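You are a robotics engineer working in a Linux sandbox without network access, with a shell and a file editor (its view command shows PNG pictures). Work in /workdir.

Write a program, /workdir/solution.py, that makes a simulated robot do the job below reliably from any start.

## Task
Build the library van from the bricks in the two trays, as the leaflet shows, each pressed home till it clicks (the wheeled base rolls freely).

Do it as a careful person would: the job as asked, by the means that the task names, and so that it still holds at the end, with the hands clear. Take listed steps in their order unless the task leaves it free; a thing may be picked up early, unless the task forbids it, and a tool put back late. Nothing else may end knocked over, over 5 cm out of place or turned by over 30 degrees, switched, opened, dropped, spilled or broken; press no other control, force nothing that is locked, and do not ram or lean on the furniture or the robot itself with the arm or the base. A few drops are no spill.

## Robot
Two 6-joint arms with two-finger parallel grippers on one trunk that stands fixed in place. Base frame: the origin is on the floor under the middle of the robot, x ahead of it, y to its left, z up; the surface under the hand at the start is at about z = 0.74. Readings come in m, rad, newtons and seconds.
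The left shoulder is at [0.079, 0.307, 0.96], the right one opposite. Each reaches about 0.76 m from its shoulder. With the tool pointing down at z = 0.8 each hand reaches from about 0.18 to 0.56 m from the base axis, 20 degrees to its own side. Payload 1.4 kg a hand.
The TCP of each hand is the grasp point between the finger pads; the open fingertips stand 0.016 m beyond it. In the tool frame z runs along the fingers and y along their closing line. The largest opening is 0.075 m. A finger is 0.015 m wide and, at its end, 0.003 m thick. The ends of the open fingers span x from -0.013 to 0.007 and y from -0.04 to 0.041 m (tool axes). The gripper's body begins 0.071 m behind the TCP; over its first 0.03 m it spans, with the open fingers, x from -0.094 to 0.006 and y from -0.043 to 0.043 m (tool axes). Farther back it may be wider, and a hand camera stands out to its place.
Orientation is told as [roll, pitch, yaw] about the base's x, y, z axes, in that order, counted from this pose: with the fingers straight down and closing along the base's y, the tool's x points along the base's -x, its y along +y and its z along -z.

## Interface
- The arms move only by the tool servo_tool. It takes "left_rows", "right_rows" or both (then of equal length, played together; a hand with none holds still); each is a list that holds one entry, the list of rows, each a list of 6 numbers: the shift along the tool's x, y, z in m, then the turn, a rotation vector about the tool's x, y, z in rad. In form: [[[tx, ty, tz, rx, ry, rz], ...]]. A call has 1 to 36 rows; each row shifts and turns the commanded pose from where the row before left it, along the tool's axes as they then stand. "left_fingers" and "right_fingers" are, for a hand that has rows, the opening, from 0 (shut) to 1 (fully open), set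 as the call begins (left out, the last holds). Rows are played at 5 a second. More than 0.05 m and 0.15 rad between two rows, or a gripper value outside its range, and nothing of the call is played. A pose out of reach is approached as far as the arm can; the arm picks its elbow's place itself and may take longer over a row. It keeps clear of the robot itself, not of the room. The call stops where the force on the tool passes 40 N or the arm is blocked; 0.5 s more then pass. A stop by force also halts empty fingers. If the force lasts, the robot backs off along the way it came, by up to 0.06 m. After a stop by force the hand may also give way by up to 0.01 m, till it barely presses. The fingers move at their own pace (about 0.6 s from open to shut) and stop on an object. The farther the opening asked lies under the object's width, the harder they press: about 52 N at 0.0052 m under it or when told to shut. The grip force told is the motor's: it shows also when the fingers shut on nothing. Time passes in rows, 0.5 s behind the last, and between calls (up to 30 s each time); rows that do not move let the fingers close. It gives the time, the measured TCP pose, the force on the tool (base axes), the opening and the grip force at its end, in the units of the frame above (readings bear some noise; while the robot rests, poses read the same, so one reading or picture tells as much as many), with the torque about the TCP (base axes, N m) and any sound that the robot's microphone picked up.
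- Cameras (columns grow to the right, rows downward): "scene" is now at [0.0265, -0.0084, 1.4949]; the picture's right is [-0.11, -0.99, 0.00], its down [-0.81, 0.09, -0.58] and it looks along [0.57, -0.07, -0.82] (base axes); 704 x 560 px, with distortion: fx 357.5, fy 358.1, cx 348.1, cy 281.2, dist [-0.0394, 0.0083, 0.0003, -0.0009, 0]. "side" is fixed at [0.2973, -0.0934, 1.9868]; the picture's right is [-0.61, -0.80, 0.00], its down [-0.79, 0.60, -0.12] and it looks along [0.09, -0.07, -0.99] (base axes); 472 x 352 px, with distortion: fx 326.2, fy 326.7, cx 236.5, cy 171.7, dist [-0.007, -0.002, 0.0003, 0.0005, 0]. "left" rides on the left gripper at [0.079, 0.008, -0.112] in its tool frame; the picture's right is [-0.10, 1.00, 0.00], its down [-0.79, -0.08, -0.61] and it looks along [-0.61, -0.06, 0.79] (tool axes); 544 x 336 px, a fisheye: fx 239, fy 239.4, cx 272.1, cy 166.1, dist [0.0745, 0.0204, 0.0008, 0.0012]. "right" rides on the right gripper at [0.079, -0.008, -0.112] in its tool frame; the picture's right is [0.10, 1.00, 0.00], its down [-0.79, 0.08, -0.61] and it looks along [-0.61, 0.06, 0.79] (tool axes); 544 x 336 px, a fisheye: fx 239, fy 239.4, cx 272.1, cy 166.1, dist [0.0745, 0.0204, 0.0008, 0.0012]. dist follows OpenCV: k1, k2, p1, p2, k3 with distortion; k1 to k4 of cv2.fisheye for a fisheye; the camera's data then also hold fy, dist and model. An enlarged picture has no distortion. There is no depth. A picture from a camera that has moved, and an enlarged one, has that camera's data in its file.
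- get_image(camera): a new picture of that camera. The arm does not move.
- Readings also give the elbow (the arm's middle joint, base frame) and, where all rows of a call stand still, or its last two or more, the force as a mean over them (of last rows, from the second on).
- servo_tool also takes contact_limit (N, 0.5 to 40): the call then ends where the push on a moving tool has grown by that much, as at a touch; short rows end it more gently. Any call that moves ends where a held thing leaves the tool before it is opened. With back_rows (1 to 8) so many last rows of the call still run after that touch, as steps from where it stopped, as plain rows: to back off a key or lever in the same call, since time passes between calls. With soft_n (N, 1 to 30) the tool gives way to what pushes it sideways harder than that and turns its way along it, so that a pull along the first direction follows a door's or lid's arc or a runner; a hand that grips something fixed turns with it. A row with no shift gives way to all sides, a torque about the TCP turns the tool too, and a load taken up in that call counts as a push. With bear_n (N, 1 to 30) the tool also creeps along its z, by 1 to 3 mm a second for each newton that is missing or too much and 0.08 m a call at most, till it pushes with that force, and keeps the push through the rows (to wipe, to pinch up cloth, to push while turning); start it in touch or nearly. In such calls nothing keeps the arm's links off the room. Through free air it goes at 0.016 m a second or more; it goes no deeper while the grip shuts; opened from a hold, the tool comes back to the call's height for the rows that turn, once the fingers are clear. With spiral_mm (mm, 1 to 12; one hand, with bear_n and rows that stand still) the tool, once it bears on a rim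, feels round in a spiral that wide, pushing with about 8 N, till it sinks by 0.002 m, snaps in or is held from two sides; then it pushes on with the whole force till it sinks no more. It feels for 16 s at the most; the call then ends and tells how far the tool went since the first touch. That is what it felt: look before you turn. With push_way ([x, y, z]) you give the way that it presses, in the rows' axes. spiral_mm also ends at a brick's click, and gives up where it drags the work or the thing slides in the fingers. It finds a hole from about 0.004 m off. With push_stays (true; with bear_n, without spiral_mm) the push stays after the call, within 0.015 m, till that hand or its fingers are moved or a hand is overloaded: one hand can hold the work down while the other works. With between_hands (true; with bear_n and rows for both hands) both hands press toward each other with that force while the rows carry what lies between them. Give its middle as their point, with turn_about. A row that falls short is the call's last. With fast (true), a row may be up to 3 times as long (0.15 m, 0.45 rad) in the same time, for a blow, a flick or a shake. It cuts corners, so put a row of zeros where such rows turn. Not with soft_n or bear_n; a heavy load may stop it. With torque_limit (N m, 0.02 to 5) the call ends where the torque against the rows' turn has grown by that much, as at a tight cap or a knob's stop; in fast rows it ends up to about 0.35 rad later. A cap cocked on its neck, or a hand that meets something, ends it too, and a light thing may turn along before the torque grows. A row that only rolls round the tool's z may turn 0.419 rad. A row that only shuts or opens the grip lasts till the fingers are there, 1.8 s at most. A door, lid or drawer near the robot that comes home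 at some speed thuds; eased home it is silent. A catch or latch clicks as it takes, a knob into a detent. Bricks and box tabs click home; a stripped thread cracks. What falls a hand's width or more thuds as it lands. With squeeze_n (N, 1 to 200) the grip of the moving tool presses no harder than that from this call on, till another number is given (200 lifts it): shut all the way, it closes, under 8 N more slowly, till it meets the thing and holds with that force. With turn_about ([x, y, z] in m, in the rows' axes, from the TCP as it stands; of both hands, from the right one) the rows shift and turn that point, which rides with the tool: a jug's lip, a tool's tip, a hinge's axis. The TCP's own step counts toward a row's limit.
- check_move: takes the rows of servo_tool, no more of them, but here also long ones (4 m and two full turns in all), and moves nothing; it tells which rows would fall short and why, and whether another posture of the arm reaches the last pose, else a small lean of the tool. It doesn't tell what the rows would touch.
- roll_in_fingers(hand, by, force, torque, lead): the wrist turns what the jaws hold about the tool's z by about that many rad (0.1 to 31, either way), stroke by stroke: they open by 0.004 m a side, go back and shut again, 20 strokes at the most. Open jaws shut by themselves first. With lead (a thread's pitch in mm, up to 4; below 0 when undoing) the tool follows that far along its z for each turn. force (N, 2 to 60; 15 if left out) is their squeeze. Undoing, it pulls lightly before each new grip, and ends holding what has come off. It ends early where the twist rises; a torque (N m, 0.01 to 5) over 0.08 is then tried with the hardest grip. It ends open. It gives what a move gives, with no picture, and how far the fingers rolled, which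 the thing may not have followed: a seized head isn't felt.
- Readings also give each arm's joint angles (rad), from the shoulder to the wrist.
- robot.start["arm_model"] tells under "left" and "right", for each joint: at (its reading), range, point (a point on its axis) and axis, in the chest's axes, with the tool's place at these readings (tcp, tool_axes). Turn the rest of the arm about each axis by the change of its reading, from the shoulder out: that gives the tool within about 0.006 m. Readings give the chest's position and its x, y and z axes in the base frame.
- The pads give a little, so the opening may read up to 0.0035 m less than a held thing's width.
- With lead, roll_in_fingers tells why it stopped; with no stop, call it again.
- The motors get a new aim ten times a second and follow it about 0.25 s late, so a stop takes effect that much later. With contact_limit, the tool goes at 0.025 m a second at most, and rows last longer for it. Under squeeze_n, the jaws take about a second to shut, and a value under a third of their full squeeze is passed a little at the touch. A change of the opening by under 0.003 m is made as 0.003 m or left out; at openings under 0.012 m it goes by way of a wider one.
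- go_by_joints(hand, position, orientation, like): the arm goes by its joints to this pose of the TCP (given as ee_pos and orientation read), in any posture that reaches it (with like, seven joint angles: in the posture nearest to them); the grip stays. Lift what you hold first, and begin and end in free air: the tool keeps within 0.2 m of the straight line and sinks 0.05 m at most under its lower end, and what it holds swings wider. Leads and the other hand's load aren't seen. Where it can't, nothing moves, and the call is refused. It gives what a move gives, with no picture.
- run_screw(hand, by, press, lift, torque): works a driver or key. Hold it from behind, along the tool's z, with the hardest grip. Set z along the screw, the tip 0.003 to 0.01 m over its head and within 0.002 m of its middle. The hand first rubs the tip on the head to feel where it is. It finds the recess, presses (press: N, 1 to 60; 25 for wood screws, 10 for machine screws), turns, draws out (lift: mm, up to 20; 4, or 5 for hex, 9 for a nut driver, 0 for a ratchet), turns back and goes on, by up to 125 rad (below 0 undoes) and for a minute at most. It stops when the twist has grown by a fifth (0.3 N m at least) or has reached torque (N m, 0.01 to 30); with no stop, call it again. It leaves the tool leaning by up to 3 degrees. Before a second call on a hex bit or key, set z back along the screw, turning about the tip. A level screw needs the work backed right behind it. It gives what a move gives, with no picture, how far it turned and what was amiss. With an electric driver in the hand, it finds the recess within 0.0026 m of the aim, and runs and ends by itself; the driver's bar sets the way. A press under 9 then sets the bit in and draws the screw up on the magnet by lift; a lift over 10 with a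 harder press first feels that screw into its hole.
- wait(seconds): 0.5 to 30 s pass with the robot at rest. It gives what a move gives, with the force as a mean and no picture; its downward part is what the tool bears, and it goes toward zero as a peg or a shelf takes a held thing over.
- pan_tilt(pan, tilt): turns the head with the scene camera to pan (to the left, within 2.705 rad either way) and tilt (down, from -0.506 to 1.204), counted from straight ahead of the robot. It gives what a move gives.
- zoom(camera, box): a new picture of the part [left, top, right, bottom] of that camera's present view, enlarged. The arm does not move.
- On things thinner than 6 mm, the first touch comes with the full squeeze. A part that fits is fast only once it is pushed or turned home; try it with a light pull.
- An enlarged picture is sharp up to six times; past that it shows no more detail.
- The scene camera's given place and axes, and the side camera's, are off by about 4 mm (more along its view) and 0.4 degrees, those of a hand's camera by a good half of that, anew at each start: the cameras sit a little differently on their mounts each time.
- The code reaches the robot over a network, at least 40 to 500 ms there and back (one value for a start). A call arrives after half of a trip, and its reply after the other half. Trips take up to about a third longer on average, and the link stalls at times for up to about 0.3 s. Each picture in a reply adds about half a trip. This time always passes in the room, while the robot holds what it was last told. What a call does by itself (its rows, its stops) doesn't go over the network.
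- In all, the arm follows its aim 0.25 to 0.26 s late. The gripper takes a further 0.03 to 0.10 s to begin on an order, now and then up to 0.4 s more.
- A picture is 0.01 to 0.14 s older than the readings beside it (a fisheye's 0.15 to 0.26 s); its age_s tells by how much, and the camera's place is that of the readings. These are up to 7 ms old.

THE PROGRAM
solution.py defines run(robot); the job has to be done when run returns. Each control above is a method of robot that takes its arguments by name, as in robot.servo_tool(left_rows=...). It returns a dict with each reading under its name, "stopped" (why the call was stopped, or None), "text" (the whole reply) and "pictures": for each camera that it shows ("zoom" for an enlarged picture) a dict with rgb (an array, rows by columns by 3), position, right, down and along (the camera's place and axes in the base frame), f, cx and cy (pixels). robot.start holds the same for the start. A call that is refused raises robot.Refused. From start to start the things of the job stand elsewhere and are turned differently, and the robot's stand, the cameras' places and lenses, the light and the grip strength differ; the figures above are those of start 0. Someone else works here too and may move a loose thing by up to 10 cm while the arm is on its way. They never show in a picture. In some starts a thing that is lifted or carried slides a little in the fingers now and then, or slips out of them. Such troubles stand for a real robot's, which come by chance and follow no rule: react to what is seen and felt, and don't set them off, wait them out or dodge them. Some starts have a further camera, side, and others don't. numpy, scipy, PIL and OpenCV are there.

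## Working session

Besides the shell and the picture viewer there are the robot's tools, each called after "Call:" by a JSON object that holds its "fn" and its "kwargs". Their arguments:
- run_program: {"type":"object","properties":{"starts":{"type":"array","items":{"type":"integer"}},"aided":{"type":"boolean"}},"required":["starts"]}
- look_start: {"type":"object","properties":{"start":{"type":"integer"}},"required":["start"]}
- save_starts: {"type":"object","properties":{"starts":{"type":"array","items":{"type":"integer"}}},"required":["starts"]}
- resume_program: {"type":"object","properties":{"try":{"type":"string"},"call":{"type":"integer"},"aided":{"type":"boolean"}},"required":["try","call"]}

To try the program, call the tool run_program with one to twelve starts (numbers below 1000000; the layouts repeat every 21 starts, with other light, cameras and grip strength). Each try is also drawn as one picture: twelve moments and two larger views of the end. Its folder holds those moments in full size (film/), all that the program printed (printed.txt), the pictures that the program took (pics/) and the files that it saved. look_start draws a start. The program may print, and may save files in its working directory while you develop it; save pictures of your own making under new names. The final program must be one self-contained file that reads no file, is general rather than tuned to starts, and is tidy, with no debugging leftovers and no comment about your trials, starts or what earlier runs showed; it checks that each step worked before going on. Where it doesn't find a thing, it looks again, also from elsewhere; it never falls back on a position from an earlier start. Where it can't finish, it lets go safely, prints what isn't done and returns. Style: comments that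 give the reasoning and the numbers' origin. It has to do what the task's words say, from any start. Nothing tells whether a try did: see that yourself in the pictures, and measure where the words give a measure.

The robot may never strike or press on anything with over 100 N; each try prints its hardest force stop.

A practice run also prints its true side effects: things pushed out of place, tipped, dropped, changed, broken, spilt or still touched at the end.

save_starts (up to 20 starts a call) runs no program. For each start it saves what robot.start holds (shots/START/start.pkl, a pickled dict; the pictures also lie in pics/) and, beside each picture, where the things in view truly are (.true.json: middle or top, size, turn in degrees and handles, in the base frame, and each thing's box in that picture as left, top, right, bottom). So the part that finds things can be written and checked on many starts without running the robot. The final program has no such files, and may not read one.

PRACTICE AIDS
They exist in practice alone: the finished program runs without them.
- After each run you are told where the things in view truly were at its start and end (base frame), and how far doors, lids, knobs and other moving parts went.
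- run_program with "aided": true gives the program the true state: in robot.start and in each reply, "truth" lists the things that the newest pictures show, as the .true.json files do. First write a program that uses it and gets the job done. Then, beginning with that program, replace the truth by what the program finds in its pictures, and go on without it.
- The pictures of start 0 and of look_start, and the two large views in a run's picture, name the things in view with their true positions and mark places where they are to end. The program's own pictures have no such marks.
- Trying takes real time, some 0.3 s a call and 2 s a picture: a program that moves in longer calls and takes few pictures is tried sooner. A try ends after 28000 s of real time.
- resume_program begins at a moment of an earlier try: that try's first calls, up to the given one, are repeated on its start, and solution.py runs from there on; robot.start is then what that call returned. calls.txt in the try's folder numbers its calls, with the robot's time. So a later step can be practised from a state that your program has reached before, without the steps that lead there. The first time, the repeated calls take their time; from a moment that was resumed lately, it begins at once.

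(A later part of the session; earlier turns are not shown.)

```bash
cd /workdir && cat src/40_arm.py src/45_hand.py
```

```text
# ---------------------------------------------------------------------------
# Arms
# ---------------------------------------------------------------------------

FINGERS_DOWN = np.diag([-1.0, 1.0, -1.0])
JOINTS = [0, 1, 3, 4, 5, 6]         # the third of the seven readings is no joint
SHOULDER, WRIST = 1, [3, 4, 5]      # among those six

# The joints' figures (rad) come from moving each one slowly to and fro.
PRE_SLIDING = 2.5e-3    # travel over which a joint's friction builds up
RUN_UP = 0.018          # travel after which it slides steadily, and so stops where it is meant to
BACKLASH = np.array([3.7, 1.5, 0.3, 0.8, 2.0, 1.5]) * 1e-3      # half the play of each gear
# N m per rad, from how far the command has to lead for a given force.
STIFFNESS = np.array([80.0, 80.0, 80.0, 10.0, 10.0, 10.0])

# check_move shows where the arm would meet the robot itself: when it swings inward
# or folds its elbow past these angles, and when the camera, the back of the
# gripper or the fingertips (tool's axes) come too near the trunk's upper corner.
INMOST_SWING, TIGHTEST_ELBOW = 1.26, 2.61
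OUTERMOST = np.array([(0.1, 0, -0.11, 1), (-0.09, 0, -0.07, 1), (0, 0, FINGERTIP, 1)]).T
TRUNK, TRUNK_MARGIN = np.array([[0.16], [0.4], [0.76]]), 0.067


class Trouble(Exception):
    """A step did not work out."""


class Rethink(Trouble):
    """A closer look has shown that a plan won't do; all is still where it is thought to be."""


class Linkage:
    """Forward and inverse kinematics from the robot's arm model."""

    def __init__(self, start, hand):
        model = start["arm_model"][hand]
        chest = np.array(start["chest position"]).round(2)
        self.at = np.array(model["at"])[JOINTS]
        self.limits = np.array(model["range"])[JOINTS]
        self.points = np.array(model["point"])[JOINTS] + chest
        self.axes = np.array([unit(model["axis"][joint]) for joint in JOINTS])
        self.tool = axes_pose(model["tool_axes"], np.array(model["tcp"]) + chest)
        # The last two axes cross in the wrist point, which lies in the plane of
        # the three parallel joints.
        self.wrist = self.points[4] + self.axes[4] * (self.axes[4] @ (self.points[5] - self.points[4]))
        self.wrist_in_tool = apply(inverse(self.tool), self.wrist)
        self.outward = np.cross(self.axes[1], (0, 0, 1))
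        self.upper = self.in_plane(self.points[2] - self.points[1])
        self.fore = self.in_plane(self.points[3] - self.points[2])
        self.straight = self.at[2] - np.angle(self.fore / self.upper)
        self.limits[0, 1], self.limits[2] = INMOST_SWING, (self.straight + 0.05, TIGHTEST_ELBOW)

    def in_plane(self, vector):
        """A vector of the arm's plane as a complex number whose angle grows with the joints'."""
        return vector[..., 2] + 1j * (vector @ self.outward)

    def stages(self, joints):
        """How these joint angles (one set or many) move each link, from the trunk to the tool."""
        frames = [np.eye(4)]
        for axis, point, angle in zip(self.axes, self.points, np.moveaxis(joints - self.at, -1, 0)):
            rotation = turns(axis, angle)
            frames.append(frames[-1] @ pose(rotation, point - rotation @ point))
        return frames

    def forward(self, joints):
        return self.stages(joints)[-1] @ self.tool

    def chain(self, joints):
        """The tool's pose, and each joint's axis and a point on it."""
        *frames, last = self.stages(joints)
        return (last @ self.tool, np.array([frame[:3, :3] @ axis for frame, axis in zip(frames, self.axes)]),
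                np.array([apply(frame, point) for frame, point in zip(frames, self.points)]))

    def jacobian(self, joints, in_tool):
        """Speed of a point that rides on the tool (rows 0-2) and its turn (rows 3-5) per joint."""
        tool, axes, points = self.chain(joints)
        return np.vstack([np.cross(axes, apply(tool, in_tool) - points).T, axes.T])

    def solve(self, tools):
        """Joint angles (elbow up, unlimited) for one pose or many; too far ones get a straight elbow."""
        origin, pitch_axis, rotations = self.points[0], self.axes[1], tools[..., :3, :3]
        wrist = rotations @ self.wrist_in_tool + tools[..., :3, 3] - origin
        swing = wrap(np.arctan2(wrist[..., 1], wrist[..., 0]) - math.atan2(self.outward[1], self.outward[0]))
        back = turns((0, 0, 1), -swing)
        change = back @ rotations @ self.tool[:3, :3].T
        roll_axis = change @ self.axes[5]
        sense = np.sign(np.cross(self.axes[4], self.axes[5]) @ pitch_axis)
        side = sense * (np.arcsin(np.clip(roll_axis @ pitch_axis, -1, 1)) - math.asin(self.axes[5] @ pitch_axis))
        sideways = turns(self.axes[4], side)
        pitch = np.angle(self.in_plane(roll_axis) / self.in_plane(sideways @ self.axes[5]))
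        pitched = turns(pitch_axis, pitch)
        rolled = np.swapaxes(pitched @ sideways, -1, -2) @ change @ self.axes[4]
        roll = np.arctan2(rolled @ np.cross(self.axes[5], self.axes[4]), rolled @ self.axes[4])
        span = self.in_plane((back @ wrist[..., None])[..., 0] + origin - self.points[1]
                             + pitched @ (self.points[3] - self.wrist))
        upper, fore = abs(self.upper), abs(self.fore)
        bend = np.arccos(np.clip((abs(span) ** 2 - upper ** 2 - fore ** 2) / (2 * upper * fore), -1, 1))
        shoulder = np.angle(span / (upper + fore * np.exp(1j * bend)) / self.upper)
        elbow = self.straight + bend - self.at[2]
        joints = self.at + np.stack([swing * self.axes[0][2], shoulder, elbow,
                                     pitch - shoulder - elbow, side, roll], -1)
        joints[..., [3, 5]] = wrap(joints[..., [3, 5]])
        return joints

    def slack(self, joints):
        """About how far (rad) the arm is from the end of a joint's range, from being stretched, or from the trunk."""
        ends = np.minimum(joints - self.limits[:, 0], self.limits[:, 1] - joints).min(-1)
        beyond = np.maximum(np.abs(self.forward(joints)[..., :3, :] @ OUTERMOST) - TRUNK, 0)
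        trunk = 4 * (np.linalg.norm(beyond, axis=-2).min(-1) - TRUNK_MARGIN)
        return np.min([ends, (joints[..., 2] - self.straight - 0.1) / 2, trunk], 0)

    def sway(self, joints):
        """How far the tool wanders by itself: an elbow that is bent by under 0.85 rad does not hold still."""
        return np.maximum(0, 0.85 - (joints[..., 2] - self.straight)) * 5 * MM

    def reach(self, point):
        """Level distance from the shoulder's upright axis."""
        return np.linalg.norm((point - self.points[0])[..., :2], axis=-1)

    def dead_band(self, joints):
        """How far a command leads a sliding joint: its friction, which grows with its load, over its stiffness."""
        tool = self.forward(joints)
        slant = np.linalg.norm(tool[:2, 2])
        return np.array([8.5, 5.5 + 44 * self.reach(tool[:3, 3]), 13.5 + 4 * slant,
                         12.8 + 9 * slant, 13.4, 11.5]) * 1e-3


class Arm:
    """One arm, driven joint by joint with the joints' friction and play allowed for."""

    def __init__(self, robot, hand, sounds):
        self.robot, self.name, self.sounds = robot, hand, sounds
        self.link = Linkage(robot.start, hand)
        self.motors = np.array(robot.start[hand + "_joint angles"])[JOINTS]
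        self.play = np.zeros(6)             # motor minus link
        self.aim = self.motors              # the commanded joint angles, as far as they are known
        self.read(robot.start)

    @property
    def joints(self):
        return self.motors - self.play

    def read(self, reply):
        motors = np.array(reply[self.name + "_joint angles"])[JOINTS]
        self.play = np.clip(self.play + motors - self.motors, -BACKLASH, BACKLASH)
        self.motors, self.stopped = motors, reply.get("stopped")
        self.force = np.array(reply[self.name + "_contact_force"])
        self.opening = reply[self.name + "_grip_width"]
        for sound in ("click", "pop"):
            self.sounds[sound] += str(reply.get("heard")).count(sound)
        if reply.get("heard"): note("HEARD", what=str(reply.get("heard")))

    def rows_to(self, aims):
        """Rows that lead the command through these joint angles."""
        rows, last = [], self.link.forward(self.aim)
        for aim in aims:
            step = twist_of(inverse(last) @ self.link.forward(aim))
            parts = math.ceil(max(np.linalg.norm(step[:3]) / 0.045, np.linalg.norm(step[3:]) / 0.135, 1e-6))
            for part in range(1, parts + 1):
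                tool = self.link.forward(self.aim + (aim - self.aim) * part / parts)
                rows.append([float(x) for x in twist_of(inverse(last) @ tool)])
                last = tool
            self.aim = np.array(aim)
        return rows

    def command(self, aims, fingers=None):
        """Play these commands. A stop leaves the command near the arm, and is a Trouble."""
        rows = self.rows_to(aims)
        options = {} if fingers is None else {self.name + "_fingers": float(np.clip(fingers / FULL_OPENING, 0, 1))}
        for first in range(0, len(rows), 36):
            try:
                self.read(self.robot.servo_tool(**{self.name + "_rows": [rows[first:first + 36]]}, **options))
            except self.robot.Refused as refusal:
                self.stopped = str(refusal)
            if self.stopped:
                self.aim = self.motors
                note("STOPPED", why=self.stopped)
                raise Trouble(f"the {self.name} arm was stopped: {self.stopped}")

    def set_fingers(self, opening):
        self.command([self.aim] * 4, opening)

    def follow(self, path, fingers=None, free=True):
        """Go through these joint angles, each command ahead by the joint's play and dead band.

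        At the end the commands fall back into the middle of their bands, where the joints stay put.
        """
        joints, play, lead = self.joints, self.play, self.aim - self.motors
        aims, run = [], np.zeros(6)
        for point in np.clip(path, *self.link.limits.T):
            step, band = point - joints, self.link.dead_band(point)
            lead = np.clip(lead + step / PRE_SLIDING * band, -band, band)
            play = np.clip(play + step / PRE_SLIDING * 2 * BACKLASH, -BACKLASH, BACKLASH)
            run = np.where(step * run < 0, 0, run) + step
            joints = point
            aims.append(point + play + lead)
        self.command(aims + [aims[-1]] * 2 + [joints + play], fingers)
        # Where a joint slid freely, its rest tells where the command truly was.
        slid = np.abs(run) > 0.7 * RUN_UP
        self.play = np.where(slid, play, self.play)
        miss = self.motors - (joints + play)
        if free:
            self.aim = self.aim + slid * miss * np.clip(np.abs(miss) / 0.016, 0.25, 1)

    def settle(self, goal, ways, fingers=None):
        """Bring joints to the goal with a run-up in the given ways (+1 or -1; 0 stays as it is)."""
        start = self.joints
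        goal = np.where(ways == 0, start, goal)
        back = goal - ways * np.maximum(RUN_UP, (goal - start) * ways)
        self.follow(joint_path(start, back) + [back] + list(np.linspace(back, goal, 5)[1:]), fingers)


def eased(count):
    """Shares of a way that starts and ends slowly."""
    return (1 - np.cos(np.linspace(0, math.pi, count + 1)[1:])) / 2


def joint_path(start, *stations):
    path = []
    for goal in stations:
        path += [start + (goal - start) * t for t in eased(int(np.abs(goal - start).max() / 0.1) + 2)]
        start = goal
    return path


class Hand(Arm):
    """An arm with its camera, which teaches it where it truly is.

    The errors are: offset and gain of each joint's reading, a shift and a turn of
    the whole arm, and a shift and a turn of the tool against the last joint.
    """

    ERROR_SPREAD = np.r_[[0.04] * 6, 0.01, 0.02, 0.02, 0.02, 0.01, 0.005,
                         0.015, 0.008, 0.008, 0.01, 0.02, 0.01, [0.001] * 3, [0.004] * 3]
    USUAL = np.array([0, 0.8, 1.3, 1.0, 1.57, 0])       # where the gains have no effect
    UNEXPLAINED = np.r_[[0.8 * MM] * 3, [0.3 * DEG] * 3]    # what this model leaves over in a look

    def __init__(self, robot, hand, sounds):
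        super().__init__(robot, hand, sounds)
        self.lens = robot.start["pictures"][hand]
        self.mount = inverse(self.link.forward(self.joints)) @ camera_pose(self.lens)
        self.sightings = []                 # the last ones of the van and of other parts, 20 of each
        self.set_errors(np.zeros(24))
        self.held = self.hold = None        # the part in the fingers and its pose in the tool's axes
        self.taken_at = None                # the tool's pose when it took that part
        self.hold_score = 0.0               # how well the last picture agreed with the hold

    def set_errors(self, errors):
        self.errors = errors
        self.offsets, self.gains = errors[:6], errors[6:12]
        self.footing = shift(*self.link.points[0]) @ pose_of(errors[12:18]) @ shift(*-self.link.points[0])
        self.flange = pose_of(errors[18:])

    def true_joints(self, joints):
        return joints + self.offsets + self.gains * (joints - self.USUAL)

    def tool_at(self, joints):
        return self.footing @ self.link.forward(self.true_joints(joints)) @ self.flange

    @property
    def tool(self):
        return self.tool_at(self.joints)

    def joints_for(self, tools):
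        """Joint readings that put the tool at this pose, or at each of these."""
        true = self.link.solve(inverse(self.footing) @ tools @ inverse(self.flange))
        return (true - self.offsets + self.gains * self.USUAL) / (1 + self.gains)

    def slack(self, tools):
        return self.link.slack(self.joints_for(tools))

    def learn(self, seen, of_van, expected, vagueness, key):
        """Take in that a thing lying flat near `expected` was seen at `seen`.

        vagueness: how far its x, y and yaw may be from the expected ones.
        Sightings with the same key are of one thing that has not moved.
        """
        others, alike = ([old for old in self.sightings if old[0] == group] for group in (not of_van, of_van))
        newest = (of_van, self.joints, inverse(self.tool) @ seen, expected, vagueness, key)
        self.sightings = others + alike[-19:] + [newest]
        things = {}
        for *_, vagueness, key in self.sightings:
            things.setdefault(key, (24 + 3 * len(things), vagueness))
        spread = np.concatenate([self.ERROR_SPREAD] + [vagueness for _, vagueness in things.values()])
        values = np.r_[self.errors, np.zeros(3 * len(things))]
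        for step in range(3):
            normal, pull = np.diag(spread ** -2.0), -values / spread ** 2
            for _, joints, in_tool, expected, _, key in self.sightings:
                first = things[key][0]
                tool, axes, points = self.link.chain(self.true_joints(joints))
                tool = self.footing @ tool @ self.flange
                found, (x, y, yaw) = tool @ in_tool, values[first:first + 3]
                truth = shift(x, y) @ turned(expected, yaw)
                miss = np.r_[found[:3, 3] - truth[:3, 3], turn_vector(found[:3, :3] @ truth[:3, :3].T)]
                rates = np.zeros((6, len(values)))
                rates[:, :6] = np.vstack([np.cross(axes, found[:3, 3] - apply(self.footing, points)).T, axes.T])
                rates[:, 6:12] = rates[:, :6] * (joints - self.USUAL)
                for column, frame in ((12, shift(*self.link.points[0])), (18, tool)):
                    rates[:3, column:column + 3] = rates[3:, column + 3:column + 6] = frame[:3, :3]
                    rates[:3, column + 3:column + 6] = np.cross(frame[:3, :3].T, found[:3, 3] - frame[:3, 3]).T
                rates[[0, 1, 5], [first, first + 1, first + 2]] = -1
                weights = self.UNEXPLAINED ** -2.0
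                if step:    # a sighting that fits badly counts for less
                    weights = weights / (1 + (miss ** 2 @ weights) / 25)
                normal += rates.T @ (rates * weights[:, None])
                pull -= rates.T @ (weights * miss)
            values = values + np.linalg.solve(normal, pull)
            self.set_errors(values[:24])
        return self.tool @ in_tool

    def command(self, aims, fingers=None):
        super().command(aims, fingers)
        if self.held and self.opening < NOTHING_HELD:
            raise Trouble(f"the {self.held} is not in the fingers")

    def look(self, points, margin=0.0):
        """An enlarged picture that shows these points with a margin (m) around them."""
        camera = self.tool @ self.mount
        local = apply(inverse(camera), points)
        pixels = lens_pixels(self.lens, local)
        size = np.array(self.lens["rgb"].shape[1::-1])
        # 46 pixels make the sixfold enlargement, past which there is no more detail.
        half = np.ptp(pixels, axis=0).max() / 2 + margin * self.lens["f"] / np.linalg.norm(local.mean(0))
        half = np.clip(half, 46, 120)
        middle = np.clip((pixels.min(0) + pixels.max(0)) / 2, half, size - half)
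        box = [int(x) for x in np.r_[middle - half, middle + half]]
        return Picture(self.robot.zoom(camera=self.name, box=box)["pictures"]["zoom"], camera)

    def finger_screens(self):
        return make_fingers(self.opening).solids.moved(self.tool)

    def find_own_fingers(self):
        """Correct the camera's place on its mount by where it sees the open fingers."""
        fingers = make_fingers(self.opening)
        picture = self.look(apply(self.tool, fingers.edges[:, :3]), 5 * MM)
        guess = search(picture, fingers, [self.tool], 5 * MM)[0][1]
        fit = refine(picture, fingers, guess, [3 * MM] * 3 + [0.003] * 3, 2 * MM, prior=self.tool)
        if fit.score > 0.2:
            self.mount = inverse(fit.frame) @ picture.camera
        return fit

    def glide(self, tool, step=0.008, **options):
        """Go there in a straight line, as far as the arm reaches."""
        start = self.tool
        way, rotation = tool[:3, 3] - start[:3, 3], turn_vector(tool[:3, :3] @ start[:3, :3].T)
        count = int(max(np.linalg.norm(way) / step, np.linalg.norm(rotation) / 0.08)) + 2
        path = self.joints_for(np.array([pose(turn(rotation * t) @ start[:3, :3], start[:3, 3] + way * t)
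                                         for t in eased(count)]))
        self.follow(path, **options)

    def poise(self, tool, bound_for, fingers=None):
        """Settle at a pose, each joint coming from the side that it will go on from."""
        goal = self.joints_for(tool)
        if self.link.slack(goal) < 0:
            raise Rethink(f"the {self.name} arm does not reach that far")
        # A joint that has no part in it always comes from the same side, so that its play stays the same.
        ways = np.where(self.joints_for(bound_for) > goal - 0.002, 1, -1)
        self.settle(goal, ways, fingers)

    def touch(self, point, drop):
        """Lower a point that rides on the tool by the shoulder alone, so that it ends with a light push."""
        aim = self.aim.copy()
        lever = -self.link.jacobian(self.true_joints(self.joints), point)[2, SHOULDER]
        aim[SHOULDER] = self.motors[SHOULDER] + drop / lever + self.link.dead_band(self.joints)[SHOULDER] + 0.006
        self.command(list(np.linspace(self.aim, aim, 8)[1:]) + [aim])

    def presses(self, point, forces):
        """Push straight down with that point, by each of these forces in turn."""
        touching = self.aim.copy()
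        per_newton = -self.link.jacobian(self.true_joints(self.joints), point)[2] / STIFFNESS
        for force in forces:
            pushing = touching + force * per_newton
            with contextlib.suppress(Trouble):      # a part that snaps home can jolt the arm into a stop
                self.command(list(np.linspace(self.aim, pushing, 9)[1:]) + [pushing] * 4)
            note("  press", n=force, force=self.force)
            yield force
            if self.stopped:
                return

    def relax(self):
        """Take the push away. The joints spring back as it goes, so this takes two rounds."""
        for share in (0.8, 1):
            self.command(list(np.linspace(self.aim, self.aim + share * (self.motors - self.aim), 5)[1:]))
```

```bash
cd /workdir && cat src/50_plan.py src/30_vision.py; sed -n 1,110p src/35_survey.py
```

```text
# ---------------------------------------------------------------------------
# Grips and free ways
# ---------------------------------------------------------------------------

def finger_points():
    sections = finger_sections(0, 1)
    return np.unique(np.vstack([face_points((a[i - 1], a[i], b[i], b[i - 1]), spacing * MM)
                                for a, b, spacing in zip(sections, sections[1:], (3.5, 5, 10, 14))
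                                for i in range(4)]).round(5), axis=0)


FINGER_POINTS = finger_points()
HOUSING_POINTS = np.vstack([box_points(box, 0.016) for box in HOUSING])


def gripper_points(opening):
    finger = FINGER_POINTS + (0, opening / 2, 0)
    return np.vstack([finger, finger * (1, -1, 1), HOUSING_POINTS])


class Obstacles:
    """What the gripper must not touch, apart from the level it stands over."""

    def __init__(self, solids):
        self.solids = solids
        self.lows = np.array([hull.min(0) for hull in solids.hulls]).reshape(-1, 3)
        self.highs = np.array([hull.max(0) for hull in solids.hulls]).reshape(-1, 3)

    def distance(self, points, far=0.03):
        """Each point's distance from the nearest obstacle, up to `far`."""
        nearest = np.full(len(points), far)
        for index in np.flatnonzero(((self.lows < points.max(0) + far) & (self.highs > points.min(0) - far)).all(1)):
            planes = self.solids.planes[index]
            nearest = np.minimum(nearest, (planes[:, :3] @ points.T + planes[:, 3:]).max(0))
        return nearest

    def room(self, tool, opening, level=TABLE):
        """The gripper's clearance. Its far end counts as nearer: a slight tilt moves that most."""
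        local = gripper_points(opening)
        points = apply(tool, local)
        allowance = np.clip(-local[:, 2], 0, 0.08) * 0.05
        above = np.where(local[:, 2] < 0, points[:, 2] - level, np.inf)
        return float((np.minimum(self.distance(points), above) - allowance).min())


def pointing(yaw, tilt=0.0, lean=0.0):
    """The tool's axes. At yaw 0 it closes along y and has its camera toward -x;
    tilt swings the fingers toward +x, lean toward +y."""
    return turn((0, 0, yaw)) @ turn((lean, 0, 0)) @ turn((0, -tilt, 0)) @ FINGERS_DOWN


def squared(hold, shape):
    """A part's pose in the tool's axes once the pads have pressed it flat and into their middle."""
    axis = np.abs(hold[1, :3]).argmax()
    rotation = turn_onto(hold[:3, axis] * np.sign(hold[1, axis]), (0, 1, 0))
    pivot = np.array([0, 0, FINGERTIP - 5 * MM])
    hold = shift(*pivot) @ pose(rotation) @ shift(*-pivot) @ hold
    return shift(y=-apply(hold, shape.middle)[1]) @ hold


class Grip:
    """A way to take a part: the tool's pose in the part's frame, and the width between the pads."""

    def __init__(self, tool, width, cost):
        self.tool, self.width, self.cost = tool, width, cost


def pad_field(kind, axis):
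    """Corners of the box whose faces the pads can take when they close along that axis of a part."""
    shape = SHAPES[kind]
    body = np.vstack(shape.bodies.hulls[:1] if kind == "base" else shape.bodies.hulls)
    if kind.startswith("slope"):    # by its toe, or by the high part of its sides
        return np.minimum(body, (1, 1, TOE_HEIGHT) if axis == 0 else (PITCH / 2, 1, 1))
    return body


@functools.lru_cache(maxsize=None)
def grips_for(kind, rest=0, tilts=(0, 15, -15, 25, 35, 45, 50), leans=(0, 10, -10, 18, -18),
              skews=(0, 15, -15, 25, -25), offsets=(0, 8, -8, 16, -16, 24, -24)):
    """Grips on two opposite upright faces, the cheapest first (angles in degrees, offsets in mm)."""
    shape, grips = SHAPES[kind], []
    lying = shape.set_on(0, shape.rests[rest])
    for quarter in range(0, 360, 15 if kind == "round 1x1" and abs(lying[2, 2]) > 0.9 else 90):
        facing = spin(z=quarter * DEG) @ lying      # now the pads close along y
        if abs(facing[1, 2]) > 0.01:
            continue
        axis = np.abs(facing[1, :2]).argmax()
        field = apply(facing, pad_field(kind, axis))
        (length, width, tall), top, middle = np.ptp(field, axis=0), field[:, 2].max(), field.min(0) + field.max(0)
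        facing = shift(*-middle[:2] / 2) @ facing
        for tilt, lean, skew, offset in itertools.product(tilts, leans, skews, offsets):
            cost = abs(tilt) / 30 + abs(lean) / 5 + abs(skew) / 7 + abs(offset) / 15
            cost += 2 * (kind.startswith("slope") and axis == 0)
            tilt, lean, skew, offset = tilt * DEG, lean * DEG, skew * DEG, offset * MM
            span = width / math.cos(skew) + min(length, 0.025) * abs(math.tan(skew))
            span = span * math.cos(lean) + min(tall, 0.015) * abs(math.sin(lean))
            if span > 0.0665 or abs(offset) > max(0, length / 2 - 4.5 * MM) or skew and kind == "round 1x1":
                continue
            # The tips go 9 mm down a brick's faces, which keeps them well over the studs
            # that it is set among; beside a plate they go down to what it lies on.
            lowest = FINGER_FRONT * abs(math.sin(tilt)) + (span / 2 + 8 * MM) * abs(math.sin(lean))
            depth = (18 if kind.startswith("window") and not rest else 13 if kind == "base" else 9) * MM
            rise = width / 2 * abs(math.tan(lean))      # of the upper finger over the middle
            height = max(lowest, top - depth - rise)
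            if top - height - rise * math.cos(lean) < (6 if lean else 2) * MM:
                continue
            # The pad's middle lies behind the tip, and a little away from the camera.
            under = min(top - height, depth)
            tip = (offset + under * (0.5 * math.tan(tilt) - 0.08),
                   (top - height - min(tall, under) / 2) * math.tan(lean), height)
            tool = inverse(facing) @ pose(pointing(skew, tilt, lean), tip) @ shift(z=-FINGERTIP)
            grips.append(Grip(tool, span, cost))
    return sorted(grips, key=lambda grip: grip.cost)


def upright_grips(kind):
    return grips_for(kind, 0, (0,), (0,), (0,), (0, 2.5, -2.5, 8, -8))


def rolling_grips(part):
    """The steeply tilted grips from which the tool, tilting the other way, brings the part's top upward."""
    grips = grips_for(part.kind, part.rest, (45, 40, 50, 35, -35, -40, -45), (0,), (0,))
    return [grip for grip in grips if rolled(part, grip, 90)[2, 2] > part.frame[2, 2] + 0.5]


def rolled(part, grip, angle):
    """The part's pose once the tool has swung that far (degrees) about its closing line, past the upright."""
    tool = part.frame @ grip.tool
    return tool @ spin(y=-np.sign(tool[2, 0]) * angle * DEG) @ inverse(grip.tool)

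# ---------------------------------------------------------------------------
# Fitting a model to a picture
# ---------------------------------------------------------------------------

class Picture:
    """An enlarged (so undistorted) picture, with the camera's pose in the base frame."""

    def __init__(self, data, camera=None):
        self.rgb = np.asarray(data["rgb"])
        self.f, self.centre = data["f"], np.array([data["cx"], data["cy"]])
        self.size = np.array(self.rgb.shape[1::-1])
        self.camera = camera_pose(data) if camera is None else camera
        # How well a level's height and tilt are known in it: a hand's camera is less sure of its place.
        self.level_spread = (0.5 * MM, 0.005) if camera is None else (5 * MM, 0.02)
        self.smooth = cv2.GaussianBlur(self.rgb.astype(np.float32), (0, 0), 1.0)
        self.slopes = [cv2.Sobel(self.smooth, cv2.CV_32F, 1 - axis, axis, scale=1 / 8) for axis in (0, 1)]
        # What counts as a faint edge: well above the grain, and less where it is dark.
        grain = np.median(np.abs(self.slopes[0][::3, ::3]))
        light = cv2.blur(self.smooth.mean(2), (7, 7))
        self.faint = (1.0 + 4 * grain) * (0.35 + light / 220)
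        self.fields = {}

    @property
    def eye(self):
        return self.camera[:3, 3]

    def cut_out(self, cut):
        """The part [rows, columns] as a picture of its own."""
        other = copy.copy(self)
        other.rgb, other.smooth, other.faint = self.rgb[cut], self.smooth[cut], self.faint[cut]
        other.slopes, other.fields = [slope[cut] for slope in self.slopes], {}
        other.centre = self.centre - (cut[1].start, cut[0].start)
        other.size = np.array(other.rgb.shape[1::-1])
        return other

    def project(self, points):
        """Pixels and depths of base-frame points."""
        local = apply(inverse(self.camera), points)
        depth = np.maximum(local[..., 2:], 1e-3)
        return self.f * local[..., :2] / depth + self.centre, depth[..., 0]

    def on_level(self, pixels, height):
        """Where the rays of these pixels meet a level plane."""
        pixels = np.asarray(pixels, float)
        rays = np.concatenate([(pixels - self.centre) / self.f, np.ones_like(pixels[..., :1])], -1)
        rays = rays @ self.camera[:3, :3].T
        return self.eye + rays * (height - self.eye[2]) / rays[..., 2:]

    def holds(self, pixels, margin=2):
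        return ((pixels > margin) & (pixels < self.size - 1 - margin)).all(-1)

    def scale_at(self, point):
        """Pixels per metre there."""
        return self.f / self.project(point)[1]

    def sample(self, image, pixels):
        pixels = np.asarray(pixels, np.float32)
        grid = pixels.reshape(len(pixels), -1, 2)
        found = cv2.remap(image, grid, None, cv2.INTER_LINEAR, borderMode=cv2.BORDER_REPLICATE)
        return found.reshape(pixels.shape[:-1] + image.shape[2:])

    def edges_across(self, pixels, normals, reach):
        """Offsets and weights (0 to 1) of all edges that cross each short search line."""
        steps = np.arange(-reach - 1, reach + 2)
        spots = pixels[:, None] + steps[:, None] * normals[:, None]
        gx, gy = (self.sample(slope, spots) for slope in self.slopes)
        nx, ny = normals[:, 0, None, None], normals[:, 1, None, None]
        across = np.sqrt(((gx * nx + gy * ny) ** 2).mean(2))
        along = np.sqrt(((gx * ny - gy * nx) ** 2).mean(2))
        before, here, after = across[:, :-2], across[:, 1:-1], across[:, 2:]
        peak = (here > before) & (here >= after)
        offsets = steps[1:-1] + np.where(peak, 0.5 * (before - after) / (before - 2 * here + after - 1e-9), 0)
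        faint = self.sample(self.faint, spots[:, 1:-1])
        clear = np.maximum(here - 1.5 * along[:, 1:-1], 0) ** 2
        return offsets, peak * clear / (here ** 2 + faint ** 2)

    def direction_field(self, shrink):
        """Edge direction (doubled angle) times certainty, at a coarser scale."""
        if shrink not in self.fields:
            small = cv2.resize(self.smooth, None, fx=1 / shrink, fy=1 / shrink, interpolation=cv2.INTER_AREA)
            faint = cv2.resize(self.faint, small.shape[1::-1], interpolation=cv2.INTER_AREA)
            gx, gy = (cv2.Sobel(small, cv2.CV_32F, 1 - axis, axis, scale=1 / 8) for axis in (0, 1))
            xx, yy, xy = (gx * gx).mean(2), (gy * gy).mean(2), (gx * gy).mean(2)
            norm = xx + yy + (faint * (1 + 0.5 * shrink)) ** 2
            self.fields[shrink] = np.dstack([(xx - yy) / norm, 2 * xy / norm])
        return self.fields[shrink]


def camera_pose(data):
    return axes_pose([data[axis] for axis in ("right", "down", "along")], data["position"])


def visible_edges(picture, shape, frame, screens=None):
    """The model's edge points that neither it nor the screens (base frame) hide."""
    edges = shape.seen_from(apply(inverse(frame), picture.eye))
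    if screens is not None:
        edges = edges[~screens.hide(apply(frame, edges[:, :3]), picture.eye, grow=0.7 * MM)]
    return edges


def trace(picture, edges, frame):
    """Pixels of edge points and the edges' normals in the picture."""
    pixels = picture.project(apply(frame, edges[:, :3]))[0]
    tangents = picture.project(apply(frame, edges[:, :3] + 1e-4 * edges[:, 3:]))[0] - pixels
    tangents /= np.linalg.norm(tangents, axis=1)[:, None] + 1e-12
    return pixels, tangents[:, ::-1] * (1, -1)


def search(picture, shape, guesses, reach, screens=None, cell=0.9 * MM, lying=True):
    """Slide each guess over the picture; give (score, pose) of its best match, best first.

    A match scores the agreement of the edges' directions, which averages to
    nothing over clutter. The pose is moved along the level it is lying on, or
    else square to the line of sight.
    """
    scale = picture.scale_at(apply(guesses[0], shape.middle))
    if picture.f / scale < 0.03:    # at or behind the camera
        return []
    shrink = max(1, round(scale * cell))
    span = int(reach * scale / shrink) + 1
    field = cv2.copyMakeBorder(picture.direction_field(shrink), *[2 * span] * 4, cv2.BORDER_CONSTANT)
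    windows = np.lib.stride_tricks.sliding_window_view(field, (2 * span + 1, 2 * span + 1), (0, 1))
    matches = []
    for guess in guesses:
        pixels, normals = trace(picture, visible_edges(picture, shape, guess, screens), guess)
        cells = np.rint((pixels + 0.5) / shrink - 0.5).astype(int) + span
        # One point to a cell, or a face seen edge-on would outweigh the rest; and 400 are enough.
        chosen = np.sort(np.unique(cells @ (1, 1j), return_index=True)[1])
        chosen = chosen[np.linspace(0, len(chosen) - 1, min(len(chosen), 400)).astype(int)]
        cells, normals = cells[chosen], normals[chosen]
        inside = ((cells >= 0) & (cells < windows.shape[1::-1])).all(1)
        if inside.sum() < 12:
            continue
        nx, ny = normals[inside].T
        wanted = np.stack([nx * nx - ny * ny, 2 * nx * ny], 1).astype(np.float32)
        scores = np.tensordot(wanted, windows[cells[inside, 1], cells[inside, 0]], 2) / len(cells)
        row, column = np.unravel_index(scores.argmax(), scores.shape)
        middle = apply(guess, shape.middle)
        pixel = picture.project(middle)[0] + (np.array([column, row]) - span) * shrink
        ray = picture.camera[:3, :3] @ np.r_[(pixel - picture.centre) / picture.f, 1]
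        normal = np.array([0, 0, 1]) if lying else ray
        spot = picture.eye + ray * ((middle - picture.eye) @ normal) / (ray @ normal)
        matches.append((float(scores.max()), pose(position=spot - middle) @ guess))
    return sorted(matches, key=lambda match: -match[0])


class Fit:
    """A fitted pose, the share of the model's edge points found there, and how many there are."""

    def __init__(self, frame, score=0.0, count=0):
        self.frame, self.score, self.count = frame, score, count


def lying_spread(sideways, height, tilt, yaw):
    """The spread, for refine, of something that lies on a level."""
    return [sideways, sideways, height, tilt, tilt, yaw]


def refine(picture, shape, guess, spread, reach=2 * MM, screens=None, prior=None):
    """Pull the model's edges onto the picture's.

    spread: how far the pose may be from the prior (default: the guess), as three
    shifts and three turns in the base's axes. Every edge near a model point
    pulls on it, inside a window that narrows step by step.
    """
    frame, prior = guess, guess if prior is None else prior
    per_spread = np.kron(np.eye(2), prior[:3, :3]) / np.array(spread)[:, None]
    stiffness = per_spread.T @ per_spread
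    scale = picture.scale_at(apply(guess, shape.middle))
    widest = np.clip(reach * scale, 2, 60)
    for stage, window in enumerate((widest, max(2.0, widest / 2), 2.0)):
        if stage != 1:
            edges = visible_edges(picture, shape, frame, screens)
        pixels, normals = trace(picture, edges, frame)
        inside = picture.holds(pixels)
        if inside.sum() < 12:
            return Fit(guess)
        points, pixels, normals = edges[inside, :3], pixels[inside], normals[inside]
        offsets, weights = picture.edges_across(pixels, normals, int(window) + 2)
        # How each point moves along its normal when the pose changes.
        local = inverse(picture.camera) @ frame
        x, y, z = apply(local, points).T
        nx, ny = normals.T
        pull = np.stack([nx, ny, -(nx * x + ny * y) / z], 1) * (picture.f / z)[:, None] @ local[:3, :3]
        rates = np.hstack([pull, np.cross(points, pull)])
        away, change = twist_of(inverse(prior) @ frame), np.zeros(6)
        for width in np.geomspace(window / 2, max(0.8, window / 5), 7):
            near = weights * np.exp(-0.5 * ((offsets - (rates @ change)[:, None]) / width) ** 2)
            total = near.sum(1)
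            targets = (near * offsets).sum(1) / (total + 1e-9)
            # Neighbouring points err alike, so each counts as thrice as vague as the window.
            trust = total / (total + 0.3) / (3 * width) ** 2
            normal = rates.T @ (rates * trust[:, None]) + stiffness
            change = np.linalg.solve(normal, rates.T @ (trust * targets) - stiffness @ away)
        frame = frame @ pose_of(change)
    # Points that fall together in the picture, as those of a face seen edge-on do, count as one.
    shares = 1 / cKDTree(pixels).query_ball_point(pixels, MM * scale, return_length=True)
    return Fit(frame, float(np.average(near.max(1), weights=shares)), shares.sum())


def evidence_of(fit, filled=1.0, coloured=False):
    """Edges found count for a model and edges missed against it, so a small part does not
    win by fitting a piece of a large one. It also counts how far its colour fills it."""
    return fit.count * ((fit.score + 0.1 * coloured) * min(1.0, filled / 0.8) - 0.2)


def fit_near(picture, shape, frame, reach, spread, screens):
    """The best fit within reach of that pose."""
    # Sliding a guess over the picture keeps its size, so there are guesses at several distances.
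    sight = unit(apply(frame, shape.middle) - picture.eye)
    depth, wide, guesses = reach * np.linalg.norm(sight[:2]) + 2 * MM, reach > 8 * MM, [frame]
    yaws = (-8, -4, 0, 4, 8) if wide else (0,)
    for far in (0, -0.4, 0.4, -0.8, 0.8) if wide else (0, -0.7, 0.7):
        yawed = [shift(*sight * depth * far) @ turned(frame, yaw * DEG) for yaw in yaws]
        guesses += [match for _, match in search(picture, shape, yawed, reach, screens, lying=False)[:1]]
    fit = max((refine(picture, shape, guess, spread, 3 * MM, screens) for guess in guesses), key=lambda fit: fit.score)
    return refine(picture, shape, fit.frame, spread, 1.2 * MM, screens)


def in_right_row(picture, shape, fit, spread, screens):
    """Studs repeat and the van rolls easily, so a fair fit can be whole rows off. This moves it to the best row."""
    while True:
        other = max((refine(picture, shape, fit.frame @ shift(x * PITCH, y * PITCH), spread, 2 * MM, screens)
                     for x, y in [(x, 0) for x in (-3, -2, -1, 1, 2, 3)] + [(0, -1), (0, 1)]), key=evidence_of)
        if evidence_of(other) < 1.1 * max(evidence_of(fit), 0) + 5:
            return fit
        fit = refine(picture, shape, other.frame, spread, 1.2 * MM, screens)

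# ---------------------------------------------------------------------------
# Finding the things on the table with the scene camera
# ---------------------------------------------------------------------------

TABLE = 0.74                        # height of the table, as the task gives it
TRAY_FLOOR, TRAY_RIM_TOP, TRAY_RIM = 6 * MM, 13 * MM, 6 * MM

# Range of hue (degrees) of each plastic with the table as grey, and its least saturation.
HUES = {"red": (-20, 13, 0.5), "orange": (13, 32, 0.5), "yellow": (32, 60, 0.5), "green": (85, 157, 0.3),
        "teal": (157, 197, 0.35), "blue": (197, 243, 0.4), "purple": (243, 300, 0.3)}
WOOD_SATURATION = 0.7   # the trays' rims have the hue of the warm ones, but stay under this


def lens_pixels(data, local):
    """Where points, in the camera's axes, fall in its plain (distorted) picture."""
    local = np.asarray(local, float)
    off_axis = np.hypot(local[..., 0], local[..., 1]) + 1e-9
    if data["model"] == "fisheye":
        radius, terms = np.arctan2(off_axis, local[..., 2]), data["dist"]
    else:
        radius, terms = off_axis / local[..., 2], data["dist"][:2]
    radius = radius * (1 + sum(k * radius ** (2 * i + 2) for i, k in enumerate(terms)))
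    return local[..., :2] * (radius / off_axis)[..., None] * (data["f"], data["fy"]) + (data["cx"], data["cy"])


def stitch(tiles, points):
    """Enlarged pictures of one camera at rest, blended into one picture that just holds these points."""
    f = float(np.median([tile["f"] for tile in tiles]))
    corners = np.array([(-tile["cx"] / tile["f"], -tile["cy"] / tile["f"]) for tile in tiles]) * f
    local = apply(inverse(camera_pose(tiles[0])), points)
    pixels = f * local[:, :2] / local[:, 2:]
    origin, size = pixels.min(0), tuple(int(n) for n in np.ptp(pixels, axis=0))
    total, weight = np.zeros(size[::-1] + (3,), np.float32), np.zeros(size[::-1], np.float32)
    for tile, corner in zip(tiles, corners):
        place = np.c_[np.eye(2) * f / tile["f"], corner - origin]
        inward = [np.minimum(np.arange(n), np.arange(n)[::-1]) for n in tile["rgb"].shape[:2]]
        share = cv2.warpAffine(np.minimum.outer(*inward).astype(np.float32), place, size)
        total += share[..., None] * cv2.warpAffine(tile["rgb"].astype(np.float32), place, size,
                                                   flags=cv2.INTER_CUBIC, borderMode=cv2.BORDER_REPLICATE)
        weight += share
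    rgb = (total / (weight[..., None] + 1e-6)).clip(0, 255).astype(np.uint8)
    return dict(tiles[0], rgb=rgb, f=f, cx=-origin[0], cy=-origin[1])


def disc(diameter):
    return cv2.getStructuringElement(cv2.MORPH_ELLIPSE, (int(diameter) | 1,) * 2)


def morph(mask, operation, diameter):
    return cv2.morphologyEx(mask.astype(np.uint8), operation, disc(diameter)) > 0


def table_grey(colours):
    """The table's colour among colours from the table and the trays: their less red half."""
    colours = colours.reshape(-1, 3)
    redness = colours[:, 0] / (colours.sum(1) + 1)
    return np.median(colours[redness <= np.median(redness)], 0)


def hue_saturation_value(image, grey):
    return cv2.split(cv2.cvtColor(image / np.float32(grey), cv2.COLOR_RGB2HSV))


def hue_gap(hue, other):
    return np.abs((hue - other + 180) % 360 - 180)


def colour_mask(colour, hue, saturation, value, lenient=False):
    """Where a picture has that colour; if lenient, also under glare or with the tray mirrored in it."""
    if colour == "white":
        return (value > 0.6) & (saturation < 0.28)
    low, high, least = HUES[colour]
    return ((hue_gap(hue, (low + high) / 2) < (high - low) / 2 + 5 * lenient)
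            & (saturation > least * (0.6 if lenient else 1)) & (value > 0.2))


class Furniture:
    """The table's front edge, the trays and the leaflet, from a plain scene picture."""

    STEP = 2 * MM

    def __init__(self, data):
        xs, ys = np.arange(0.14, 0.92, self.STEP), np.arange(-0.85, 0.85, self.STEP)
        self.origin = np.array([xs[0], ys[0]])
        x, y = np.meshgrid(xs, ys, indexing="ij")

        def from_above(height):
            local = apply(inverse(camera_pose(data)), np.dstack([x, y, np.full_like(x, height)]))
            return cv2.remap(cv2.GaussianBlur(data["rgb"].astype(np.float32), (0, 0), 0.7),
                             lens_pixels(data, local).astype(np.float32), None, cv2.INTER_LINEAR)

        view = from_above(TABLE)
        grey = table_grey(view[(x > 0.32) & (x < 0.66) & (np.abs(y) < 0.45)])
        hue, saturation, value = hue_saturation_value(view, grey)
        # The floor and the table's edge band are wood: walk from the robot until the wood ends.
        wood = (saturation > 0.25) | (value < 0.5)
        self.front = float(xs[np.argmax(wood[:, np.abs(ys) < 0.3].mean(1) < 0.35)])

        # The table's sides are the two edges, about 1.2 m apart, that run all the way back from there.
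        step = np.abs(np.roll(view, 2, 1) - np.roll(view, -2, 1)).max(2)[(xs > self.front + 0.01) & (xs < 0.8)]
        lines = np.sqrt(np.percentile(step, 30, axis=0)) * (np.abs(ys) < 0.83)
        pairs = np.add.outer(lines, lines) * (np.abs(ys - ys[:, None] - 1.2) < 0.03)
        self.sides = ys[list(np.unravel_index(pairs.argmax(), pairs.shape))]

        # The leaflet is the one wide thing behind the parts that is brighter than the table.
        paper = morph((value > 1.08 * np.median(value[(x > 0.6) & (np.abs(y) < 0.4) & (x < 0.7)]))
                      & (x > 0.6) & (np.abs(y) < 0.42) & (saturation < 0.25) & (hue_gap(hue, 350) > 25),
                      cv2.MORPH_CLOSE, 5)
        self.leaflet = self.near_edge(paper, value)
```

```bash
cd /workdir && cat dev/lib.py dev/dry.py; ls runs | tail -30
```

```text
import glob as _g
for _f in sorted(_g.glob('/workdir/src/*.py')): exec(compile(open(_f).read(),_f,'exec'))
np.set_printoptions(precision=3,suppress=True,linewidth=170)
import os as _os
_N=[0];SPY=[None];VERBOSE=[True]
def _ts(T):
    t=twist_of(T);return '['+' '.join('%.1f'%v for v in np.r_[t[:3]*1e3,t[3:]/DEG])+']'
def note(tag,picture=None,shapes=(),screens=None,keep=None,**k):
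    n=SPY[0].n if SPY[0] else 0
    if keep is not None:
        with open('keep.pkl','ab') as o: _pk.dump(dict(n=n,tag=tag,keep=keep,k=k,camera=picture.camera,frames=[f for _,f in shapes]),o)
    def f(v):
        if isinstance(v,np.ndarray): return _ts(v) if v.shape==(4,4) else '['+' '.join('%.3g'%x for x in v.ravel())+']'
        return '%.3g'%v if isinstance(v,float) else str(v)
    with open('notes.txt','a') as o: print(n,tag,*[f'{a}={f(v)}' for a,v in k.items()],file=o)
    if picture is not None:
        _os.makedirs('fits',exist_ok=True);im=picture.rgb[:,:,::-1].copy()
        for i,(shape,frame) in enumerate(shapes):
            e=visible_edges(picture,shape,frame,screens[i] if isinstance(screens,list) else screens)
            for u in picture.project(apply(frame,e[:,:3]))[0]:
                if abs(u).max()<5000: cv2.circle(im,(int(u[0]*16),int(u[1]*16)),12,[(0,0,255),(255,0,255),(255,100,0)][i%3],-1,cv2.LINE_AA,4)
        for c,w in(((255,255,255),3),((0,0,0),1)): cv2.putText(im,f'{n} {tag}',(4,16),0,.55,c,w,cv2.LINE_AA)
        _N[0]+=1;cv2.imwrite(f'fits/{n:04d}.jpg',im,[cv2.IMWRITE_JPEG_QUALITY,80])
import pickle as _pk,time as _time
STOP_AFTER=[99];T0=_time.time()
class Enough(Exception): pass
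_SLOTS=[s for st in LEAFLET for s in st]
def checkpoint(job):
    n=SPY[0].n;_os.makedirs('ck',exist_ok=True)
    idx=lambda p: None if p is None else job.parts.index(p)
    S=dict(hands=[{k:v for k,v in h.__dict__.items() if k not in('robot','held','sounds','link')} for h in job.hands],held=[idx(h.held) for h in job.hands],
        parts=job.parts,van=idx(job.van),furniture=job.furniture,mounted=[_SLOTS.index(s) for s in job.mounted],site=job.site,builder=job.builder and job.hands.index(job.builder),n=n,
        rest={k:v for k,v in job.__dict__.items() if k not in('robot','hands','parts','van','furniture','mounted','site','builder','failures')})
    _pk.dump(S,open(f'ck/{n:04d}.pkl','wb'));note('ck',real=int(_time.time()-T0),cpu=int(_time.process_time()),mounted=len(job.mounted))
    if len(job.mounted)>=STOP_AFTER[0]: raise Enough()
def restore(robot,path,start):
    S=_pk.load(open(path,'rb'));robot.start=_pk.load(open(f'/workdir/shots/{start%21}/start.pkl','rb'))
    job=Job(robot);job.parts=S['parts'];job.van=job.parts[S['van']];job.furniture=S['furniture'];job.mounted=[_SLOTS[i] for i in S['mounted']];job.site=S['site']
    for h,d,i in zip(job.hands,S['hands'],S['held']): d.pop('link',0);h.__dict__.update(d);h.held=None if i is None else job.parts[i]
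    for p in job.parts: p.shape=SHAPES[p.kind]
    for s in job.mounted: job.van.shape=job.van.shape.joined(SHAPES[s.kind],s.frame)
    job.builder=None if S['builder'] is None else job.hands[S['builder']];job.__dict__.update(S['rest']);robot.n=S['n']
    if 'sounds' not in S['rest']: job.sounds['click']=len(job.mounted);job.latched=(len(job.mounted),0)
    for h in job.hands: h.sounds=job.sounds
    return job
import sys,time,pickle; sys.path.insert(0,'/workdir/dev')
from util import *
import lib
os.chdir('/tmp')
class R: pass
class Dry(Job):
    def pick(s,hand,part,grip):
        hand.held,hand.hold,hand.opening=part,squared(inverse(grip.tool),part.shape),grip.width
        s.log.append('%s:%s%s'%(hand.name[0].upper(),part.colour[:2],part.kind[0]+part.kind[-3::2])+('(%.1f r%.2f)'%(grip.cost,hand.link.reach(part.middle)) if grip.cost>2.5 else ''))
    def put_down(s,hand,frame,_p):
        hand.held.frame=s.furniture.settled(hand.held.shape,frame);hand.held=None;s.log[-1]+='>'
    def mount(s,slot):
        p=s.builder.held;s.builder.held=None;s.parts.remove(p);s.mounted.append(slot);s.van.shape=s.van.shape.joined(p.shape,slot.frame);s.sounds['click']+=1
        if not s.pressing_places(slot): s.log[-1]+='[nopress]'
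        s.log[-1]+='*'
    def travel(s,*a): pass
    def locate(s,h,p,r):
        if r==.03: s.log.append("(PULL %s)"%p);p.frame=shift(*-PULL/2*unit((p.middle-h.link.points[0])*(1,1,0)))@p.frame
    def listen(s): return True
for n in sys.argv[1:]:
    r=R();r.start=pickle.load(open(f'/workdir/shots/{int(n)%21}/start.pkl','rb'));j=Dry(r);Hand.command=lambda *a,**k:0;j.log=[];t=time.time()
    j.furniture,j.parts=pickle.load(open(f'/workdir/dev/surveys/{n}.pkl','rb'));j.van=j.parts[0]
    for p in j.parts: p.shape=SHAPES[p.kind]
    j.choose_site()
    try:
        for i in range(80):
            if j.step(): break
    except Trouble as e: j.log.append('!!'+str(e))
    print(n,j.builder.name,j.site[:3,3],'%.3f'%j.builder.link.reach(j.site[:3,3]),'moves',len(j.log),'mounted',len(j.mounted),'%.0fs'%(time.time()-t),' '.join(x for x in j.log if '(' in x or '!' in x or '[' in x),flush=True)
    if len(j.mounted)<20: print('   ',' '.join(j.log[-12:]))
029_start44
029_start52
029_start53
029_start54
029_start56
029_start58
029_start61
030_start29
031_start64
031_start65
031_start66
031_start67
031_start68
031_start69
031_start71
031_start73
031_start75
031_start77
032_start101
032_start102
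032_start103
032_start84
032_start89
032_start90
032_start91
032_start93
032_start94
032_start96
032_start97
032_start99
```

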